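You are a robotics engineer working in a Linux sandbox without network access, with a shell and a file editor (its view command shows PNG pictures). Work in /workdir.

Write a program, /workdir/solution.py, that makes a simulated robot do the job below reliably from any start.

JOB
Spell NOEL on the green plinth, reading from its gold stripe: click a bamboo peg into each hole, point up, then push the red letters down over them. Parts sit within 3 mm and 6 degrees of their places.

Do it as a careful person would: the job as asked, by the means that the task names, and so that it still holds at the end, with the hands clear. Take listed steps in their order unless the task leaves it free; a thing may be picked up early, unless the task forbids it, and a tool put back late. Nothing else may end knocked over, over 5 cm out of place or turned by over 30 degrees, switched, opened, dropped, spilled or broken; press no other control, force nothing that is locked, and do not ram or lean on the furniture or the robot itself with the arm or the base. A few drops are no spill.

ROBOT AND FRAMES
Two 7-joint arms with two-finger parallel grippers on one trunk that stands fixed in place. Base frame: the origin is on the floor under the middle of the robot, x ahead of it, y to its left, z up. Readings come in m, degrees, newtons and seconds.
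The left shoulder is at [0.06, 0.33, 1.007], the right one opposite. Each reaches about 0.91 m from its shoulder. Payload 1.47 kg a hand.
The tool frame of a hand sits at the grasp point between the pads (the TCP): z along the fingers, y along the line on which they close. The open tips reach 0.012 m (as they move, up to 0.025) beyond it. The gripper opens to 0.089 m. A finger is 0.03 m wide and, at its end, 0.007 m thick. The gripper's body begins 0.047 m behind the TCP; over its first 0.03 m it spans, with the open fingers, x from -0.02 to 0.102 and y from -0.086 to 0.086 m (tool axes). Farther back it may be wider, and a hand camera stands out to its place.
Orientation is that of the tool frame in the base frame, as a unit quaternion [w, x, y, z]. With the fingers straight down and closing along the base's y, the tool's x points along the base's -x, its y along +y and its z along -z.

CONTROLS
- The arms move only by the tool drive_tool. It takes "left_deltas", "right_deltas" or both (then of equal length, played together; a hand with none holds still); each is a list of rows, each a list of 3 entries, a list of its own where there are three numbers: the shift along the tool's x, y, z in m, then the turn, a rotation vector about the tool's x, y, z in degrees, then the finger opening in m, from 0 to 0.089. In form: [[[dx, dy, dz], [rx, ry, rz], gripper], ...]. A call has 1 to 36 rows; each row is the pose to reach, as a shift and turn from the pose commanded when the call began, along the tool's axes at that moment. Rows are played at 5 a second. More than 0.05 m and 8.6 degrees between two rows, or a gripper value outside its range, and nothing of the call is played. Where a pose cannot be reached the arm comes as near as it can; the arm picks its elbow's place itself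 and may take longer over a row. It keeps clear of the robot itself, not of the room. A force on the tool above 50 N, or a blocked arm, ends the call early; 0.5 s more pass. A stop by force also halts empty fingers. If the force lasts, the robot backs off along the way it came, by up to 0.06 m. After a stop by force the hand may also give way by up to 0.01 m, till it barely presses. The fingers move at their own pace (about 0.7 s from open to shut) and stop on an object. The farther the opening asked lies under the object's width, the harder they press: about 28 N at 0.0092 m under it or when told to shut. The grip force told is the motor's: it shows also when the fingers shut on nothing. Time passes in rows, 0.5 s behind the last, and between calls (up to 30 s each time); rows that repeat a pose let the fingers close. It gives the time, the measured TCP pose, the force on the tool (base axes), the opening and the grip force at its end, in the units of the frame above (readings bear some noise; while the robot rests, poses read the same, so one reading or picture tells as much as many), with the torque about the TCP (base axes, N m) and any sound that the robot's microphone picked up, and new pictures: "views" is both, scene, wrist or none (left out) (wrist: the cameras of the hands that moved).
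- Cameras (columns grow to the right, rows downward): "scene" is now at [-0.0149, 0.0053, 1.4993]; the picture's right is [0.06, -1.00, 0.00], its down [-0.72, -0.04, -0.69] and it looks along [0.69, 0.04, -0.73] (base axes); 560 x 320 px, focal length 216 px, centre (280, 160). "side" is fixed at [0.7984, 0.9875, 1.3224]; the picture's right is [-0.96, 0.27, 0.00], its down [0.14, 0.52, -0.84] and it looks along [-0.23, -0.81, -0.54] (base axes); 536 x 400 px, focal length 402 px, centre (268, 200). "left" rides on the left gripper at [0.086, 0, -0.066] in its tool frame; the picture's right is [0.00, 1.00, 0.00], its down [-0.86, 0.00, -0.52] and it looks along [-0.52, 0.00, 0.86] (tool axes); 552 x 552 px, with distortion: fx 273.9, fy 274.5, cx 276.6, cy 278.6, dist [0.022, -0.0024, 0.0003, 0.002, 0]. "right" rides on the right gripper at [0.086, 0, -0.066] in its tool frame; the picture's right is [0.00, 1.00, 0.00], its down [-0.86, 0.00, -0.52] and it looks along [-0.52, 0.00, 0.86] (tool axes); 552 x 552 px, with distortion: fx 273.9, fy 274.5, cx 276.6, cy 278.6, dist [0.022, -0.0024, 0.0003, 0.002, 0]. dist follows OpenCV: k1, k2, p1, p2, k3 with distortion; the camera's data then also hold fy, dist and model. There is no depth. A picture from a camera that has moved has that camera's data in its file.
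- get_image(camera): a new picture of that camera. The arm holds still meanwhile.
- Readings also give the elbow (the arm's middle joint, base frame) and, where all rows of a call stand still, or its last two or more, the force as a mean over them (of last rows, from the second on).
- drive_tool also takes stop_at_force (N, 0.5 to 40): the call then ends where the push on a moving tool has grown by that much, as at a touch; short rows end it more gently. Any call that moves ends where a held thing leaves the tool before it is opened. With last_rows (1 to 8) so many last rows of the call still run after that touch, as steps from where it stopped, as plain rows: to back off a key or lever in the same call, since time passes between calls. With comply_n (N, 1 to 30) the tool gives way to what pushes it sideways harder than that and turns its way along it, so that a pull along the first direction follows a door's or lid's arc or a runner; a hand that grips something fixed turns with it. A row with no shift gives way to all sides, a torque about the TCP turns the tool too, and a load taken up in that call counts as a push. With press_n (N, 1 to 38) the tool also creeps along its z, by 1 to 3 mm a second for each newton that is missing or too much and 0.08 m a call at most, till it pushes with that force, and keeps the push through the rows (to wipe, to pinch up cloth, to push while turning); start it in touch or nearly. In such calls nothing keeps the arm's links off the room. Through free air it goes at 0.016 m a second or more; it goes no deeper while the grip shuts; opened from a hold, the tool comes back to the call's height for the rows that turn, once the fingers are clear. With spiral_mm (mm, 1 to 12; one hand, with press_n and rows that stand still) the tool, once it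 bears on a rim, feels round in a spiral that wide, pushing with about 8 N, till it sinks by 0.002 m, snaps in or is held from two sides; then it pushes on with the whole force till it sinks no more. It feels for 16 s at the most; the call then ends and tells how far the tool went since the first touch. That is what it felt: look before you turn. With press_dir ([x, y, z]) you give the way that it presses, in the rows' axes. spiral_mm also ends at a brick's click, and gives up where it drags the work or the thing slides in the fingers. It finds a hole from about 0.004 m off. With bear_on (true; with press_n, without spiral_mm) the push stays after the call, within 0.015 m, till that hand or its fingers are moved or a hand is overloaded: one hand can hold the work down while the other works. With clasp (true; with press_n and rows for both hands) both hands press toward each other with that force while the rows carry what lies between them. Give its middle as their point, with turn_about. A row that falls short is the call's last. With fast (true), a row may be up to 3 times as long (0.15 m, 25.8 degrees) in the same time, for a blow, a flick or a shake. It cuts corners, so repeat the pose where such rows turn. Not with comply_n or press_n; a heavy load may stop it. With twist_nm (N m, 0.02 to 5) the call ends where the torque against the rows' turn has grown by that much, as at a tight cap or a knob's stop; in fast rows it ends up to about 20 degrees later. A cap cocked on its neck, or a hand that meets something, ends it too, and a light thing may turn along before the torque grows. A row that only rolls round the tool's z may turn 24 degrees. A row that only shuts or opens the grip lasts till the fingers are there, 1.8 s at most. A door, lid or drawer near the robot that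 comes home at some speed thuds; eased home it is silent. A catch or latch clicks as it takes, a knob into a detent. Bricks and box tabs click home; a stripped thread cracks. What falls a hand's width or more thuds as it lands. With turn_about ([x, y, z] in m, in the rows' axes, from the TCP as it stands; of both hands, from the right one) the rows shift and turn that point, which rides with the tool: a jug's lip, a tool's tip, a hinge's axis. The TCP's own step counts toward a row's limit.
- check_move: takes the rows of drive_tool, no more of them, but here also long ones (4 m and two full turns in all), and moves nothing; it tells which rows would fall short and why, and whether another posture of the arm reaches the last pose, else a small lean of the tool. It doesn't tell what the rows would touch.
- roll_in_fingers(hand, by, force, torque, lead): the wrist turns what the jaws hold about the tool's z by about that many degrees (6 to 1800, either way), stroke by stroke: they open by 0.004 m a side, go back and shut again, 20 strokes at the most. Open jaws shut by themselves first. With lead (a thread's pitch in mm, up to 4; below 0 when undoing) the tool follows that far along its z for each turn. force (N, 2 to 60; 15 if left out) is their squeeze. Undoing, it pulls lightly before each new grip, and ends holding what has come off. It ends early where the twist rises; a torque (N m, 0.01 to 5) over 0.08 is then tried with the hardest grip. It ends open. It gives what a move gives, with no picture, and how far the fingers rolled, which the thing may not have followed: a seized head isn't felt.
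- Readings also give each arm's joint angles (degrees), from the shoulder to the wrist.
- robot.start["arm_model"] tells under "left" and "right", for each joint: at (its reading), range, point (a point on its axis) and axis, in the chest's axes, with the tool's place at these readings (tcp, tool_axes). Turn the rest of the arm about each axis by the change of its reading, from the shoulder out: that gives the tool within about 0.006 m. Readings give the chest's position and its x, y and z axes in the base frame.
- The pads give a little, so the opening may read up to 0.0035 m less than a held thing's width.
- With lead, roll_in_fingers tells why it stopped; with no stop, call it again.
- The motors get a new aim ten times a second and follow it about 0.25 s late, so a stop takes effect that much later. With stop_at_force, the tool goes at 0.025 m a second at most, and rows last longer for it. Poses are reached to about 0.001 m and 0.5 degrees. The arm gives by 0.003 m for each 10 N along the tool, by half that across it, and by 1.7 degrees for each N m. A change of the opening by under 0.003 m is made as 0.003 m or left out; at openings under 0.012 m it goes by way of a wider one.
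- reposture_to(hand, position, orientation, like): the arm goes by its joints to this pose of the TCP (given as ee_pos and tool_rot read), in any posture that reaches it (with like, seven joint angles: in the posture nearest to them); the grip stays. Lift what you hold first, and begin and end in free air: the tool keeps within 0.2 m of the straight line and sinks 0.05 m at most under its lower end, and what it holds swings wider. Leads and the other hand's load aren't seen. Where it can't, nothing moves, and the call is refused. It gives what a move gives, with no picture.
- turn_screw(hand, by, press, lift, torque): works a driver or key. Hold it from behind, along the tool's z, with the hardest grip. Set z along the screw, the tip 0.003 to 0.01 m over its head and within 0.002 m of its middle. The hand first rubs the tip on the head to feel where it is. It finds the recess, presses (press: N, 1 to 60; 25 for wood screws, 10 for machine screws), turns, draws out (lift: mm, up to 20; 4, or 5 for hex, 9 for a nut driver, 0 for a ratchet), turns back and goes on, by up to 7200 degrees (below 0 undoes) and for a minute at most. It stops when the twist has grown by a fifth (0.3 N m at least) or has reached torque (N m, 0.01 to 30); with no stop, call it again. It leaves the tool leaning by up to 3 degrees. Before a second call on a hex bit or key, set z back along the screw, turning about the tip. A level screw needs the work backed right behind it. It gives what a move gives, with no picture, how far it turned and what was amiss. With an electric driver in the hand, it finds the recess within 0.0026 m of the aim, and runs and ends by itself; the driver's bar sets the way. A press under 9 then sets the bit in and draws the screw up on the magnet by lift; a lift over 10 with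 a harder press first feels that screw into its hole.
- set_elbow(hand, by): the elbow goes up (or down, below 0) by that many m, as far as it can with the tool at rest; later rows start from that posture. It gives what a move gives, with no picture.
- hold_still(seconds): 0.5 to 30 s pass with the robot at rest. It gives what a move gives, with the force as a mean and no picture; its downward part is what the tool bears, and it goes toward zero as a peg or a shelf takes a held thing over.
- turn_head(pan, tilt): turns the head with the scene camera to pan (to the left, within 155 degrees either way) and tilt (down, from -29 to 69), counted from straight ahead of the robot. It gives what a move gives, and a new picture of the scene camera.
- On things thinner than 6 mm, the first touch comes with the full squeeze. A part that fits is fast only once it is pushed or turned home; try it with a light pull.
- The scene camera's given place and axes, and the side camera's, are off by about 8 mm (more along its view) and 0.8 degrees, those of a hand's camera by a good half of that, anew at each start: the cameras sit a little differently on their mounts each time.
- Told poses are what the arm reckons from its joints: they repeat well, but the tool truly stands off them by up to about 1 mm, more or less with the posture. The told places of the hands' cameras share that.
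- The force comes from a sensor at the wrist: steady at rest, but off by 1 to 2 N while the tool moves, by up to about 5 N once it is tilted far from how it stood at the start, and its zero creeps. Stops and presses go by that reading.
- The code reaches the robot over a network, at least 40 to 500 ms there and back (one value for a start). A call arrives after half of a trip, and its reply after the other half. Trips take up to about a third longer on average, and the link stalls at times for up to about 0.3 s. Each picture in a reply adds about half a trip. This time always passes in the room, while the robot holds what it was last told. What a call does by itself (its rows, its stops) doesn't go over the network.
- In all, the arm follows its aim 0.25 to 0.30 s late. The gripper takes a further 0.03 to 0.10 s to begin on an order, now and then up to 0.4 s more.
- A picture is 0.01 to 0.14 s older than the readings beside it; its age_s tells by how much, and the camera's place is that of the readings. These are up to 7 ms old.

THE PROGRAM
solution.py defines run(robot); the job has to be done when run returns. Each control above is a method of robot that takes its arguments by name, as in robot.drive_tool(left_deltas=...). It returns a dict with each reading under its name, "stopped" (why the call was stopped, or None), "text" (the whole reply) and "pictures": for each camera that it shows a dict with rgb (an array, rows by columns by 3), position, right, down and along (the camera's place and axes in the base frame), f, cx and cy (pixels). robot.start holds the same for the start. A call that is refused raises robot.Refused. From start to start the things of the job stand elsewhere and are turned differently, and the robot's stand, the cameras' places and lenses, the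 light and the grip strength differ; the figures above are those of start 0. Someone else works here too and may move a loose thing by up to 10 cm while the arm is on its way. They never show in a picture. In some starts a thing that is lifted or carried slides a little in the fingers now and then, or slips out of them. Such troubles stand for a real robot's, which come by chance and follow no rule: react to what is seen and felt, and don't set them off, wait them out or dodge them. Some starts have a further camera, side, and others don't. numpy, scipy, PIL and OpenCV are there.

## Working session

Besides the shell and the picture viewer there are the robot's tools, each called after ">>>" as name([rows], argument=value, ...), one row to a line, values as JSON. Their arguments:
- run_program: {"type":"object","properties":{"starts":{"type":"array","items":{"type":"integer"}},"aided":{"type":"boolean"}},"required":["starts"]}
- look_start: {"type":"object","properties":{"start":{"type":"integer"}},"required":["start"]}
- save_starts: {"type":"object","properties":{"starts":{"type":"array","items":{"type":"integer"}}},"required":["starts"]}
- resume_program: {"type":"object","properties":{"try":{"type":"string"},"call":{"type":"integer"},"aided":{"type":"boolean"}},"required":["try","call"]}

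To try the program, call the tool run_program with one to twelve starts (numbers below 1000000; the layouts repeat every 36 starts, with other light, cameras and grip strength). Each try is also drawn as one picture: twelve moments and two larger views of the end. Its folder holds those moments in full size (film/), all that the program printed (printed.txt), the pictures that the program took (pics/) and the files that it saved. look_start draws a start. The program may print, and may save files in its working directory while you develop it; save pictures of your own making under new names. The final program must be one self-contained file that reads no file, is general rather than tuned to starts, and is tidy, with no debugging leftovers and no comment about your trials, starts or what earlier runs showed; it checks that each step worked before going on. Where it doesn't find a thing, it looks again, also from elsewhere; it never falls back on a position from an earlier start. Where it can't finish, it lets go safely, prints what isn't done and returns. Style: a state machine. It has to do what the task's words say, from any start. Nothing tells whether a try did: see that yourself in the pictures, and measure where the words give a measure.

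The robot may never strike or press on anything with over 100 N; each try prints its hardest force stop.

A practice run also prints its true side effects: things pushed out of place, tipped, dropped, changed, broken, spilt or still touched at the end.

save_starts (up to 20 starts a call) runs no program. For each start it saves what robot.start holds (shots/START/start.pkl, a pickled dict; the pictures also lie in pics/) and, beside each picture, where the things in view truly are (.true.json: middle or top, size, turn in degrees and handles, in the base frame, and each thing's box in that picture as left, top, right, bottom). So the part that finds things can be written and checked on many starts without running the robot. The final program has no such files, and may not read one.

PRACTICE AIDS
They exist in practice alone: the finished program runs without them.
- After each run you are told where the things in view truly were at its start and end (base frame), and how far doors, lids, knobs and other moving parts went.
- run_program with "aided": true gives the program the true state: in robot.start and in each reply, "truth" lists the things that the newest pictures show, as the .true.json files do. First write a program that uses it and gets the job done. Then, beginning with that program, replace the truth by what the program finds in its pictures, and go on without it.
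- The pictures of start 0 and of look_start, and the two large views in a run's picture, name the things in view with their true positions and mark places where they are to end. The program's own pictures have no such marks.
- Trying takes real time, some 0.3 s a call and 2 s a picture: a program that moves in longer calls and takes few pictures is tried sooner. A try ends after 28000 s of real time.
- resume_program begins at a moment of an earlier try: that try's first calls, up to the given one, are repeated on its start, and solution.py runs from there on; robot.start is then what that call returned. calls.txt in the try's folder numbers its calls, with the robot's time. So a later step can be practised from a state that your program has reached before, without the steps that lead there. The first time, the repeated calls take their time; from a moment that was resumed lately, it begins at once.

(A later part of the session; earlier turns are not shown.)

```bash
cd /workdir && wc -l src/*.py && cat src/j_job.py | head -420
```

```text
   171 src/a_geometry.py
   221 src/b_arm.py
   148 src/c_view.py
   106 src/d_plinth.py
   130 src/e_solids.py
   305 src/f_things.py
   139 src/g_room.py
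   275 src/h_plans.py
   259 src/i_scene.py
   638 src/j_job.py
  2392 total
# ---------------------------------------------------------------------------- the job

State = enum.Enum('State', """FIND_PLINTH SURVEY CHOOSE FIND_LETTERS CHECK_ENDS FIND_PEGS APPROACH GRIP CARRY
                              CHECK_GRIP AIM_PEG ENTER_HOLE SINK_PEG PRESS_PEG PUSH_LETTER SET_DOWN LET_GO
                              INSPECT_PEGS INSPECT_SIGN RECOVER PUT_AWAY FINISH DONE""")


class Job:
    """The state machine: each state is the method of its name, and gives the next state."""

    MOST_TROUBLES, MOST_MOVES, MOST_SEARCHES = 25, 60, 12
    ON_POINTS = 0.017                           # a letter that stays so high rests on the pegs' points
    STILL = np.zeros((12, 2))                   # ways to stir a peg, in mm ahead and aside
    SPIRAL = np.array([(0.6 + row / 20) * np.array([1.3, 0.8]) * (rot(Z, 40 * row) @ X)[:2] for row in range(36)])
    ROCKING = np.array([(3 * math.sin(row * math.pi / 12), 0.8 * math.sin(row * math.pi / 2)) for row in range(25)])

    def __init__(self, robot):
        self.robot, self.readings = robot, dict(robot.start)
        self.arms = [Arm(robot, self.readings, side) for side in ('left', 'right')]
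        self.scene = Scene(self.arms)
        self.eyes = Eyes(robot, self.readings, self.scene)
        self.thing = self.move = None           # what is being moved, and how
        self.holding = self.pegs_inspected = False
        self.unsure_ends = set()                # letters that may be the other way up
        self.tries = collections.Counter()

    def run(self):
        state = State.FIND_PLINTH
        while state is not State.DONE:
            try:
                state = getattr(self, state.name.lower())()
            except (Trouble, self.robot.Refused) as trouble:
                print(f'{state.name}: {trouble}')
                state = State.RECOVER if self.may_try('trouble', self.MOST_TROUBLES) else State.FINISH

    def may_try(self, what, limit):
        self.tries[what] += 1
        return self.tries[what] <= limit

    def may_repeat(self, what, limit):
        """The same, counted anew for each move."""
        return self.may_try((self.tries['move'], what), limit)

    # ------------------------------------------------------------------------ looking

    def find_plinth(self):
        """Find the plinth roughly: in the first pictures, else with the hands aside and the head turned."""
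        if not self.may_try(State.FIND_PLINTH, 5):
            return State.FINISH
        pictures = self.robot.start['pictures']
        if self.tries[State.FIND_PLINTH] > 1:
            for arm in self.arms:
                self.eyes.park(arm)
            pan = (0, 25, -25, 0)[self.tries[State.FIND_PLINTH] - 2]
            self.readings.update(self.robot.turn_head(pan=pan, tilt=45))
            views = [View(self.readings['pictures']['scene'], self.arms), *map(self.eyes.picture, self.arms)]
        else:
            views = [View(pictures['scene'], self.arms), *(View(pictures[a.side], self.arms, a) for a in self.arms)]
        plinth = spot_plinth(views)
        if plinth is None:
            return State.FIND_PLINTH
        self.scene.set_plinth(plinth)
        return State.SURVEY

    def survey(self):
        """Look all over the table with both hands; the holes give the plinth's pose and the cameras' mounts."""
        scene, eyes, sightings = self.scene, self.eyes, []
        eyes.views = []
        for arm in self.arms:
            for aside, *aim in ((0, -45, 45, 0.32, 0), (0, 0, 70, 0.24, -70), (0, 20, 70, 0.24, -170),
                                (0, 50, 45, 0.32, -170), (0.3, 40, 40, 0.32), (0.31, -40, 40, 0.32)):
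                view = eyes.look(arm, apply(scene.plinth, [-arm.outward * aside, -0.04, 0]), *aim)
                match = view and match_holes(view, scene.plinth)
                if match:
                    sightings.append((view, *match[:2]))
                    if len(sightings) == 1:
                        scene.set_plinth(match[2])
            if sum(view.carrier is arm for view, _, _ in sightings) < 2:
                print(f'The {arm.side} camera does not find the holes.')
                return State.FIND_PLINTH
        plinth, residual = calibrate(sightings, scene.plinth, self.arms)
        if residual > 0.4:
            print('The sightings of the holes do not agree.')
            return State.FIND_PLINTH
        for view in eyes.views:
            view.recalibrated()
        scene.set_plinth(plinth)
        scene.clutter = Relief(0.0).plus([find_clutter(eyes.views, plinth)])
        self.spot_standing_pegs(eyes.views)
        return State.CHOOSE

    def spot_standing_pegs(self, views):
        """Add the pegs that the views show in the rack or in the plinth's holes."""
        scene = self.scene
        for peg in [*(Peg(pose(slot + Z * RACK_SHOWING), slot[2]) for slot in apply(scene.plinth, RACK_HOLES)),
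                    *(Peg(scene.in_hole(hole, 0.01), scene.top, hole) for hole in scene.open_holes)]:
            if len(scene.pegs) < len(HOLES) and all(apart(peg.frame, other.frame)[0] > 0.01 for other in scene.pegs):
                evidence = scene.evidence(views, peg)
                frame = evidence.refine(peg, peg.frame, UPRIGHT)
                if evidence.fits(peg, frame, 0.35):
                    scene.pegs.append(peg)
                    if peg.hole is not None:
                        peg.frame = frame

    def look_around(self, target, distance, round_):
        """Three pictures of a place; each round takes them from other sides."""
        arm, self.eyes.views = self.eyes.nearer_arm(target), self.eyes.views[-3:]
        for heading, pitch in ((-60, 40), (0, 70), (60, 40)) if round_ % 2 else ((-100, 55), (0, 35), (100, 55)):
            self.eyes.look(arm, target, heading, pitch, distance)

    def sweep(self, round_):
        """A place to search: the middle of the board first, then farther out on both sides."""
        return apply(self.scene.plinth, [(0, -0.3, 0.3, -0.5, 0.5)[round_ % 5], -0.05, BOARD])

    def find_letters(self):
        """Find the lost letters in the pictures at hand, or take more."""
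        scene, middle = self.scene, self.scene.plinth[:3, 3]
        sure, doubtful = {}, {}
        if len(self.eyes.views) >= 3:
            sure, doubtful = find_letters(self.eyes.views, list(scene.lost), scene.things(Shape),
                                          middle + [-0.25, -0.65, TABLE], middle + [0.28, 0.65, 0.14], scene.top)
        for shape, frame in sure.items():
            scene.put(shape, frame)
            self.tries[shape, 'search'] = 0
            if len(shape.look_alikes) > 1 and not self.settle_ends(shape, self.eyes.views):
                if abs(frame[2, 2]) > 0.9:
                    scene.put(shape, max(frame @ shape.look_alikes, key=lambda turned: turned[2, 2]))
                else:
                    self.unsure_ends.add(shape)
        for shape, last_seen in list(scene.lost.items())[:1]:
            if not self.may_try((shape, 'search'), self.MOST_SEARCHES):
                print(f'The {shape.name} cannot be found.')
                del scene.lost[shape]
                break
            round_ = self.tries[shape, 'search']
            if shape in doubtful and round_ % 3:
                self.look_around(doubtful[shape][:3, 3], 0.24, round_)
            else:
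                self.look_around(last_seen if round_ == 1 and last_seen is not None else self.sweep(round_), 0.3, round_)
        return State.CHOOSE

    def settle_ends(self, shape, views):
        """Turn a letter's pose the way round in which its holes are at its foot; False if no end was seen."""
        ways = self.scene.letters[shape] @ shape.look_alikes[:2]
        lead, others = 0.0, self.scene.things(Shape, shape)
        for view, (sign, frame) in itertools.product(views, zip((1, -1), ways)):
            contrast = hole_contrast(view, shape, frame, others)
            lead += 0 if contrast is None else sign * (contrast - 0.3)
        if abs(lead) > 0.1:
            self.scene.put(shape, ways[int(lead < 0)])
        return abs(lead) > 0.1

    def check_ends(self):
        """Look at the ends of a letter that reads the same both ways up."""
        shape = self.unsure_ends.pop()
        if shape not in self.scene.letters:
            return State.CHOOSE
        ways = self.scene.letters[shape] @ shape.look_alikes[:2]
        arm, views = self.eyes.nearer_arm(ways[0, :3, 3]), []
        ways = sorted(ways, key=lambda frame: -frame[:3, 2] @ unit(frame[:3, 3] - arm.model.shoulder))
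        for (turn, distance), frame in itertools.product(((0, 0.17), (25, 0.14), (-25, 0.2)), ways):
            end = apply(frame, -Z * LETTER_SIZE[2] / 2)
            pitch = max(slant_of(frame[:3, 2]) - 90, 30)
            if self.eyes.go_to_view(arm, end, heading_of(frame[:3, 2]) + turn, pitch, distance):
                views.append(self.eyes.picture(arm))
                if not self.measure(shape, views[-1:], AT_REST) or self.settle_ends(shape, views):
                    break
        return State.CHOOSE

    def measure(self, thing, views, hold):
        """Bring a thing's pose up to date; if the views show that it has gone, it is lost."""
        evidence = self.scene.evidence(views, thing)
        frame = evidence.refine(thing, self.scene.frame_of(thing), hold)
        misfit = evidence.misfit(thing, frame)
        if misfit is not None and misfit > thing.tolerance:
            print(f'The {thing.name} is not where it was.')
            self.scene.lose(thing)
            self.eyes.views = list(views)
            return False
        if misfit is not None:
            self.scene.put(thing, frame)
        return True

    def letters_stay(self, views):
        """Whether all letters that the views show are still about where they were."""
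        for shape, frame in self.scene.things(Shape, self.thing):
            misfit = self.scene.evidence(views, shape).misfit(shape, frame)
            if misfit is not None and misfit > 0.4:
                print(f'The {shape.name} has been moved.')
                self.scene.lose(shape)
                self.eyes.views = list(views)
        return not self.scene.lost

    def find_pegs(self):
        """Find the lost pegs in the pictures at hand, or take more: near ones where something shows."""
        scene, views, leads = self.scene, self.eyes.views[-6:], []
        if len(views) >= 3:
            self.spot_standing_pegs(views)
            found, leads = find_pegs(views, scene.pegs, scene.plinth)
            found = [peg for peg in found if self.may_try(tuple(peg.frame[:3, 3].round(2)), 4)]
            scene.pegs += found[:len(HOLES) - len(scene.pegs)]
        if len(scene.pegs) == len(HOLES):
            self.tries[State.FIND_PEGS] = 0
        elif self.may_try(State.FIND_PEGS, self.MOST_SEARCHES):
            round_ = self.tries[State.FIND_PEGS]
            lead = next((lead for lead in leads if self.may_repeat(tuple(lead.round(2)), 2)), None)
            if lead is not None:
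                self.look_around(lead, 0.15, round_)
            elif round_ == 1 and scene.peg_last_seen is not None:
                self.look_around(scene.peg_last_seen * [1, 1, 0] + Z * scene.top, 0.22, round_)
            else:
                self.look_around(self.sweep(round_), 0.26, round_)
        return State.CHOOSE

    def inspect_pegs(self):
        """See from two sides that each peg stands in its hole, and all the way down."""
        scene = self.scene
        views = [view for arm in self.arms
                 if (view := self.eyes.look(arm, apply(scene.plinth, [-0.07 * arm.outward, 0, 0.01]), -5, 30, 0.25))]
        covered = [hole for shape in scene.seated for hole in shape.holes]
        self.pegs_inspected = True
        for peg in [peg for peg in scene.pegs if peg.hole not in covered]:
            if self.measure(peg, views, UPRIGHT) and peg.showing > PEG_LENGTH - HOLE_DEPTH + 2.5 * MM:
                print(f'The peg in hole {peg.hole + 1} stands proud.')
                peg.home = not self.may_try(('proud', peg.hole), 2)
        self.letters_stay(views)
        return State.CHOOSE

    def is_seated(self, shape):
        step = min(inverse(np.array(self.scene.seats(shape))) @ self.scene.letters[shape],
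                   key=lambda step: np.linalg.norm(turn_of(step)))
        return (np.abs(step[:3, 3]) < [0.006, 0.006, 0.0035]).all() and np.linalg.norm(turn_of(step)) < 6

    def inspect_sign(self):
        """See from two sides that each letter sits in its place."""
        scene, target = self.scene, apply(self.scene.plinth, Z * 0.05)
        views = [view for arm in self.arms if (view := self.eyes.look(arm, target, -10, 25, 0.3))]
        seated = set(scene.seated)
        for shape in seated:
            if self.measure(shape, views, ANYHOW) and not self.is_seated(shape):
                print(f'The {shape.name} does not sit right.')
                scene.seated.remove(shape)
        return State.FINISH if scene.seated == seated else State.CHOOSE

    # ------------------------------------------------------------------------ deciding

    def choose(self):
        """What is unknown comes first, then the pegs, then the letters."""
        scene = self.scene
        self.thing = self.move = None
        if scene.lost:
            return State.FIND_LETTERS
        if self.unsure_ends:
            return State.CHECK_ENDS
        if len(scene.pegs) < len(HOLES) and self.tries[State.FIND_PEGS] <= self.MOST_SEARCHES:
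            return State.FIND_PEGS
        if not all(peg.home for peg in scene.pegs):
            plans = itertools.chain(self.peg_plans(), self.clearing_plans())
        elif scene.open_holes:
            return State.FINISH
        elif not self.pegs_inspected:
            return State.INSPECT_PEGS
        elif scene.seated != set(scene.letters):
            plans = self.letter_plans()
        else:
            return State.INSPECT_SIGN
        self.thing, self.move = next((plan for plan in plans if plan[1]), (None, None))
        return State.APPROACH if self.move and self.may_try('move', self.MOST_MOVES) else State.FINISH

    def peg_plans(self):
        """A peg in a hole is pressed with the finger tips and in the grip by turns; only the grip frees a jam.

        Loose pegs go to the open holes in the same order along the plinth, or else to any of them.
        """
        scene = self.scene
        for peg in scene.pegs:
            if peg.hole is not None and not peg.home:
                grip_first = self.tries['press', peg.hole] % 2 or peg.showing > PEG_LENGTH - 0.009
                for grasps in (finger_presses(), standing_peg_grasps(14))[::-1 if grip_first else 1]:
                    yield peg, scene.plan_press(peg, grasps)[1]
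        loose = sorted((peg for peg in scene.pegs if peg.hole is None), key=lambda peg: scene.local(peg.frame[:3, 3])[0])
        for peg, hole in zip(loose, scene.open_holes):
            yield peg, scene.plan_peg(peg, [hole])[1]
        for peg in loose:
            yield peg, scene.plan_peg(peg, scene.open_holes)[1]

    def clearing_plans(self):
        """Letters that are in the way of the pegs go farther off, the nearest first."""
        scene = self.scene
        wanted = [peg.frame[:3, 3] for peg in scene.pegs if not peg.home]
        wanted += [scene.in_hole(hole)[:3, 3] for hole in scene.open_holes]

        def gap(frame):
            return np.linalg.norm(frame[:3, 3] - wanted, axis=1).min()

        for shape, frame in sorted(scene.letters.items(), key=lambda pair: gap(pair[1])):
            if shape not in scene.seated and gap(frame) < 0.2 and self.may_try((shape, 'aside'), 3):
                yield shape, scene.plan_aside(shape, suits=lambda place: gap(place) > gap(frame) + 0.04)[1]

    def letter_plans(self):
        """The letter that is easiest to seat comes first."""
        scene = self.scene
        for shape in set(scene.letters) - scene.seated:
            if self.is_seated(shape):
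                scene.seated.add(shape)
        loose = [shape for shape in LETTERS if shape in scene.letters and shape not in scene.seated]
        for staging in (False, True):
            plans = [(*scene.plan_letter(shape, staging), shape) for shape in loose]
            for cost, move, shape in sorted(plans, key=lambda plan: plan[0]):
                if staging or cost < 2 * Planner.REGRASP:
                    yield shape, move

    def replan_in_hand(self, grasp):
        """Go on with the thing as it now sits in the fingers."""
        scene, thing, held = self.scene, self.thing, (self.move.arm, grasp)
        scene.put(thing, self.move.arm.commanded @ inverse(grasp.tool))
        if isinstance(thing, Peg):
            wanted = [hole for hole in scene.open_holes if hole == self.move.target.hole]
            move = scene.plan_peg(thing, wanted, held)[1] or scene.plan_peg(thing, scene.open_holes, held)[1]
        else:
            move = self.pegs_inspected and scene.plan_letter(thing, True, held)[1] or scene.plan_aside(thing, held)[1]
        if not move:
            print(f'There is no way on with the {thing.name} as it sits in the fingers.')
            return State.PUT_AWAY
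        self.move = move
        self.eyes.post_observer(move)
        return State.CARRY

    # ------------------------------------------------------------------------ moving things

    def blame(self, tool):
        self.scene.blamed.append((self.move.arm, tool))

    def approach(self):
        """Bring the open hand before the thing, and see that the thing is still there."""
        scene, move, arm, thing = self.scene, self.move, self.move.arm, self.thing
        self.eyes.post_observer(move)
        arm.open_to(move.grasp.opening)
        try:
            travel(arm, move.ready, scene.relief(), move.trail[0])
        except Trouble:
            self.blame(move.pick)
            raise
        views = [self.eyes.picture(arm)]
        if not self.letters_stay(views):
            return State.CHOOSE
        before = scene.frame_of(thing)
        hold = AT_REST if isinstance(thing, Shape) or thing.rim is None else FAST if thing.hole is None else UPRIGHT
        if not self.measure(thing, views, hold):
            return State.CHOOSE
        distance, angle = apart(before, scene.frame_of(thing))
        if distance > 6 * MM or angle > 6:
            return State.CHOOSE
        move.source = replace(move.source, frame=scene.frame_of(thing) @ inverse(before) @ move.source.frame)
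        if not arm.can_follow(move.path):
            self.blame(move.drop)
            return State.CHOOSE
        return State.GRIP if move.grasp.opening else State.PRESS_PEG

    def grip(self):
        """Reach around the thing and shut the fingers."""
        move, arm = self.move, self.move.arm
        self.eyes.views = []
        try:
            if isinstance(self.thing, Peg) and not self.thing.standing:
                arm.move(glide_through([arm.commanded, move.ready, raised(move.pick, 3 * MM)], 0.01), stop_at_force=6)
                arm.touch_down(raised(move.pick, -2 * MM), 2)
            else:
                arm.move(glide_through([arm.commanded, move.ready, move.pick], 0.01), stop_at_force=6)
            arm.open_to(0.0)
            if not self.has_hold():
                raise Trouble(f'the fingers shut to {arm.width / MM:.0f} mm')
        except Trouble:
            self.blame(move.pick)
            arm.open_to(move.grasp.opening)
            arm.move_to(backed(arm.commanded, move.grasp.run_up))
            self.scene.lose(self.thing)
            raise
        self.holding = True
        return State.SINK_PEG if isinstance(self.thing, Peg) and self.thing.hole is not None else State.CARRY

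    def has_hold(self):
        grasp = self.move.grasp
        return 0.6 * grasp.width < self.move.arm.width < grasp.span + 2 * MM

    def carry(self):
        """Take the thing to where it is checked before it is put in its place."""
        move = self.move
        if isinstance(self.thing, Peg):
            self.thing.rim = None
        move.arm.move([*glide_through(move.way_out, 0.01), *move.carry])
        return State.CHECK_GRIP

    def measure_slip(self, views):
        """How the held thing has slid and turned between the pads, as a pose in the tool's frame."""
        arm, grasp, thing = self.move.arm, self.move.grasp, self.thing
        evidence, tool = self.scene.evidence(views, thing), arm.tool
        held = np.diag([1, min(arm.width / grasp.span, 1), 1, 1]) @ inverse(grasp.tool)
        hold = stiffness((0.02, MM, 0.02), (0.7, 25, 0.7), tool[:3, :3])
        frame = evidence.refine(thing, tool @ held, hold)
        if not evidence.fits(thing, frame, thing.tolerance / 2):
            pivot = pose(Z * (finger_reach(arm.width) - 0.012))
            slips = [pivot @ pose(np.array([x, 0, z]) * MM, rot(Y, angle)) @ inverse(pivot)
                     for angle in (0, -20, 20, -45, 45, -80, 80) for x, z in ((0, 0), (0, 18), (18, 0), (-18, 0))]
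            frame = evidence.best(thing, [frame, *(tool @ slips @ held)], hold)
        if not evidence.fits(thing, frame, thing.tolerance):
            print(f'The {thing.name} in the hand is not seen well.')
            return np.eye(4)
        slip = inverse(tool) @ frame @ inverse(held)
        return pose(slip[:3, 3] * [1, 0, 1], rot(Y, turn_of(slip)[1]))

    def present_grasp(self):
        """The grasp as it is now.  A small slide of a letter, which the pictures overrate, only corrects the aim."""
        arm, grasp, thing = self.move.arm, self.move.grasp, self.thing
        if not self.has_hold():
            raise Trouble(f'the {thing.name} has left the fingers')
        if isinstance(thing, Peg):
            return grasp
        tool = grasp.tool @ inverse(self.measure_slip([self.eyes.picture(each) for each in self.arms]))
        self.eyes.views = []
```

```bash
cd /workdir && sed -n '420,900p' src/j_job.py
```

```text
        self.eyes.views = []
        moved = apply(grasp.tool @ inverse(tool), thing.foot) - thing.foot
        if np.linalg.norm(moved) < 6 * MM and apart(tool, grasp.tool)[1] < 5:
            return replace(grasp, tool=pose(moved * [-0.6, -0.6, 0]) @ grasp.tool)
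        print(f'The {thing.name} has slid in the fingers.')
        return replace(grasp, tool=tool)

    def check_grip(self):
        """See how the thing sits in the fingers, and plan anew if it has slid."""
        move, grasp = self.move, self.present_grasp()
        distance, angle = apart(grasp.tool, move.grasp.tool)
        if distance > 4 * MM or angle > 1 or not move.arm.is_at(move.way_in[0], 6 * MM):
            return self.replan_in_hand(grasp) if self.may_repeat('replan', 5) else State.PUT_AWAY
        move.grasp = grasp
        if move.target.hole is not None:
            return State.AIM_PEG
        return State.PUSH_LETTER if move.target.home else State.SET_DOWN

    def aim_peg(self):
        """See the peg's foot and its hole in one picture, and correct the grasp by what is amiss.

        Along the line of sight the picture tells nothing; there the foot's height does, once it has been felt.
        """
        move, arm, peg, scene = self.move, self.move.arm, self.thing, self.scene
        view, frame = self.eyes.picture(arm), arm.tool @ inverse(move.grasp.tool)
        self.eyes.views = []
        foot, hole = apply(frame, peg.foot), apply(scene.plinth, HOLES[move.target.hole])
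        sight = unit(foot - view.camera[:3, 3])
        if slant_of(-sight) < 32:
            return State.ENTER_HOLE
        (seen_foot, as_foot), (_, as_point) = (locate_end(view, foot, frame[:3, 2], end, 0.012) for end in (FOOT, POINT))
        if max(as_foot, as_point) < 0.85:
            print('The peg has slid far in the fingers.')
            return State.PUT_AWAY
        if not peg.ends_sure and as_point > as_foot + 0.01:
            print('The peg is held point down.')
            turned = pose(peg.foot, rot(Y, 180)) @ move.grasp.tool
            return self.replan_in_hand(replace(move.grasp, tool=turned, seats=False))
        seen_hole, as_hole = locate_hole(view, hole)
        astray = (seen_hole - hole) * (as_hole > 0.8)
        if np.linalg.norm(astray) > 2.5 * MM:
            scene.shift(astray)
            move.target = replace(move.target, frame=pose(astray) @ move.target.frame)
            astray = 0
        felt = self.tries[self.tries['move'], 'enter'] > 0
        spread = np.diag([9, 9, 0.25] if felt else [1.5, 1.5, 1] if peg.standing else [1, 1, 2])
        across = np.eye(3) - np.outer(sight, sight)
        shift = spread @ across @ np.linalg.solve(across @ spread @ across + 0.1 * np.eye(3),
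                                                  across @ (seen_foot - foot - astray))
        swing = np.cross(shift, Z) @ arm.tool[:3, 1]
        swing = math.degrees((swing - np.clip(swing, *np.array([-1, 1]) * (1.5 if felt else 3) * MM)) / 0.026)
        frame = pose(foot + shift, rot(arm.tool[:3, 1], swing)) @ pose(-foot) @ frame
        move.grasp = replace(move.grasp, tool=inverse(frame) @ arm.tool)
        return State.ENTER_HOLE

    def peg_depth(self):
        """How far the foot of the peg in the hand is under the plinth's top."""
        return self.scene.top - apply(self.move.arm.tool @ inverse(self.move.grasp.tool), self.thing.foot)[2]

    def enter_hole(self):
        """Lower the peg gently; where it meets the plinth's top, feel round for the hole, and then aim again."""
        move, arm = self.move, self.move.arm
        arm.move_to(raised(move.way_in[0], -6 * MM), step=0.005)
        lag = (arm.commanded - arm.tool)[:3, 3] * [1, 1, 0]
        arm.touch_down(pose(lag) @ move.drop, 3)
        if self.peg_depth() < 2.5 * MM:
            arm.press(4, 3, self.SPIRAL)
        if 2.5 * MM < self.peg_depth() < 5 * MM:
            arm.press(7, 1.5, self.STILL[:6])
        if self.peg_depth() > 4.5 * MM:
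            return State.SINK_PEG
        move.grasp = replace(move.grasp, tool=raised(move.grasp.tool, -self.peg_depth()))
        arm.drive(glide(arm.commanded, raised(arm.commanded, 5 * MM), step=0.003), touching=True)
        arm.move_to(move.way_in[0], step=0.005)
        if self.may_repeat('enter', 4):
            return State.AIM_PEG
        print('The peg does not go into its hole.')
        return State.PUT_AWAY

    def sink_peg(self):
        """Take the peg down to where it has to click, rocking it if it jams.  Drawn out, it would lift the plinth."""
        move, arm, peg, scene = self.move, self.move.arm, self.thing, self.scene
        for stirring in (self.STILL[:6], self.ROCKING, self.ROCKING * [-1.3, 1]):
            if self.peg_depth() < 0.009 and arm.tool[2, 3] > move.drop[2, 3] + MM:
                arm.press(7, 2.5 if stirring.any() else 1.5, stirring)
        peg.hole, peg.rim = move.target.hole, scene.top
        peg.frame = scene.in_hole(peg.hole, min(self.peg_depth(), 0.013))
        return State.PRESS_PEG if move.target.home else State.LET_GO

    def press_peg(self):
        """Press a peg that stands in its hole until it clicks; it does so only while nothing pushes it aside."""
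        move, arm, peg = self.move, self.move.arm, self.thing
        clicks = arm.clicks
        if not self.holding:
            arm.move_to(raised(move.pick, 8 * MM), step=0.008)
            if not arm.touch_down(raised(move.pick, move.drop[2, 3] - move.pick[2, 3] - 5 * MM), 2)['stopped']:
                self.scene.lose(peg)
                arm.move_to(move.ready, step=0.01)
                raise Trouble('the fingers do not meet the peg')
        for give, stirring in ((1.5, self.STILL), (4, self.ROCKING)):
            if arm.clicks == clicks:
                arm.press(20 if self.holding else 25, give, stirring)
        depth = self.peg_depth()
        if not self.holding:
            arm.press(1, 1.5, self.STILL[:8])
        peg.clicked |= arm.clicks > clicks or not self.holding and depth > HOLE_DEPTH - MM
        peg.home = peg.clicked or not self.may_try(('press', peg.hole), 6)
        peg.frame = self.scene.in_hole(peg.hole, HOLE_DEPTH if peg.home else min(depth, 0.012))
        self.pegs_inspected = False
        return State.LET_GO

    def push_down(self, drop):
        """Push a letter down to a pose of the tool, and tell how far it stays short; a mere jolt doesn't end it."""
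        arm = self.move.arm
        arm.move_to(raised(drop, 0.026))
        goal = pose((arm.commanded - arm.tool)[:3, 3] * [1, 1, 0]) @ raised(drop, -3 * MM)
        for push in range(4):
            arm.drive(glide(arm.commanded, goal, step=0.004), touching=True, stop_at_force=12)
            short = arm.tool[2, 3] - drop[2, 3]
            if short < 4 * MM or push and short > self.ON_POINTS or arm.read('contact_force')[2] > 18:
                break
        return short

    def push_letter(self):
        """Push the letter down over its pegs; while their points miss its holes, try a little to each side."""
        move, arm, shape = self.move, self.move.arm, self.thing
        arm.move(glide_through([arm.commanded, *move.way_in[:-1]], 0.02))
        for aside in np.array([(0, 0), (0, 2), (0, -2), (3.5, 0), (-3.5, 0)]) * MM:
            short = self.push_down(pose(self.scene.plinth[:3, :2] @ aside) @ move.drop)
            if short < self.ON_POINTS:
                break
        if short > 0.011:
            print(f'The {shape.name} does not go down over its pegs.')
            self.blame(move.drop)
            arm.move(glide_through([arm.commanded, *move.way_in[-2::-1]], 0.01))
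            if not self.may_try((shape, 'push'), 1):
                self.tries[shape, 'push'], self.pegs_inspected = 0, False
                self.unsure_ends.update([shape] * (len(shape.look_alikes) > 1))
            return self.replan_in_hand(self.present_grasp())
        self.scene.put(shape, min(self.scene.seats(shape), key=lambda seat: apart(seat, move.target.frame)[1]))
        return State.LET_GO

    def set_down(self):
        """Lower the thing until it rests on the board."""
        move = self.move
        move.arm.drive(glide(move.arm.commanded, raised(move.drop, -MM), step=0.004), touching=True, stop_at_force=4)
        self.scene.put(self.thing, move.target.frame)
        return State.LET_GO

    def let_go(self):
        """Open, draw back, and see how the thing has come to rest."""
        move, arm, thing = self.move, self.move.arm, self.thing
        arm.open_to(move.grasp.opening)
        self.holding = False
        arm.move_to(backed(arm.commanded, move.grasp.run_up), step=0.015)
        if isinstance(thing, Shape):
            views = [self.eyes.picture(each) for each in self.arms]
            if self.measure(thing, views, ANYHOW if move.target.home else AT_REST) and self.is_seated(thing):
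                self.scene.seated.add(thing)
            self.letters_stay(views)
        elif thing.hole is None:
            self.measure(thing, [self.eyes.picture(arm)], AT_REST)
        return State.CHOOSE

    # ------------------------------------------------------------------------ when things go wrong

    def recover(self):
        """Go on with what is still in the hand; what has left it has to be found again."""
        if not self.holding:
            return State.CHOOSE
        if self.has_hold() and self.may_repeat('recover', 3):
            return self.replan_in_hand(self.present_grasp())
        return State.PUT_AWAY

    def put_away(self):
        """Take what is in the hand to a free part of the board, and let go of it there."""
        scene, arm, grasp = self.scene, self.move.arm, self.move.grasp
        if self.has_hold() and self.may_repeat('put away', 1):
            body = np.vstack([hand_points(round(arm.width, 3)), apply(inverse(grasp.tool), self.thing.sparse)])
            relief = scene.relief(self.thing)
            for spot in scene.free_spots(self.thing):
                goal = pose(spot - Z * (body @ arm.commanded[2, :3]).min() + Z * 0.02, arm.commanded[:3, :3])
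                path = next(routes(arm, arm.commanded, goal, body, relief), None)
                if path is not None and len(arm.model.follow(arm.posture, [*path, raised(goal, -0.03)])):
                    arm.move(path)
                    break
        self.empty_hand()
        return State.CHOOSE

    def empty_hand(self):
        """Lower what is in the hand until it touches something, and let go there."""
        if self.holding:
            arm, grasp = self.move.arm, self.move.grasp
            self.holding = False
            self.scene.put(self.thing, arm.tool @ inverse(grasp.tool))
            self.scene.lose(self.thing)
            self.eyes.views = []
            if self.has_hold():
                floor = raised(arm.commanded, self.scene.top + TABLE - arm.commanded[2, 3])
                arm.drive(glide(arm.commanded, floor, step=0.005), touching=True, stop_at_force=3)
                arm.open_to(grasp.opening)
                arm.move_to(backed(arm.commanded, grasp.run_up))

    def finish(self):
        """Take the hands clear, and tell what isn't done."""
        for step in (self.empty_hand, *(functools.partial(self.eyes.park, arm) for arm in self.arms)):
            try:
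                step()
            except (Trouble, self.robot.Refused) as trouble:
                print(f'FINISH: {trouble}')
        filled = [peg.hole for peg in self.scene.pegs if peg.clicked]
        undone = [f'no peg is clicked into hole {hole + 1}' for hole in range(len(HOLES)) if hole not in filled]
        undone += [f'the {shape.name} is not on its pegs' for shape in LETTERS if shape not in self.scene.seated]
        print('Not done: ' + '; '.join(undone) + '.' if undone else 'NOEL stands on its pegs.')
        return State.DONE


def run(robot):
    Job(robot).run()
```

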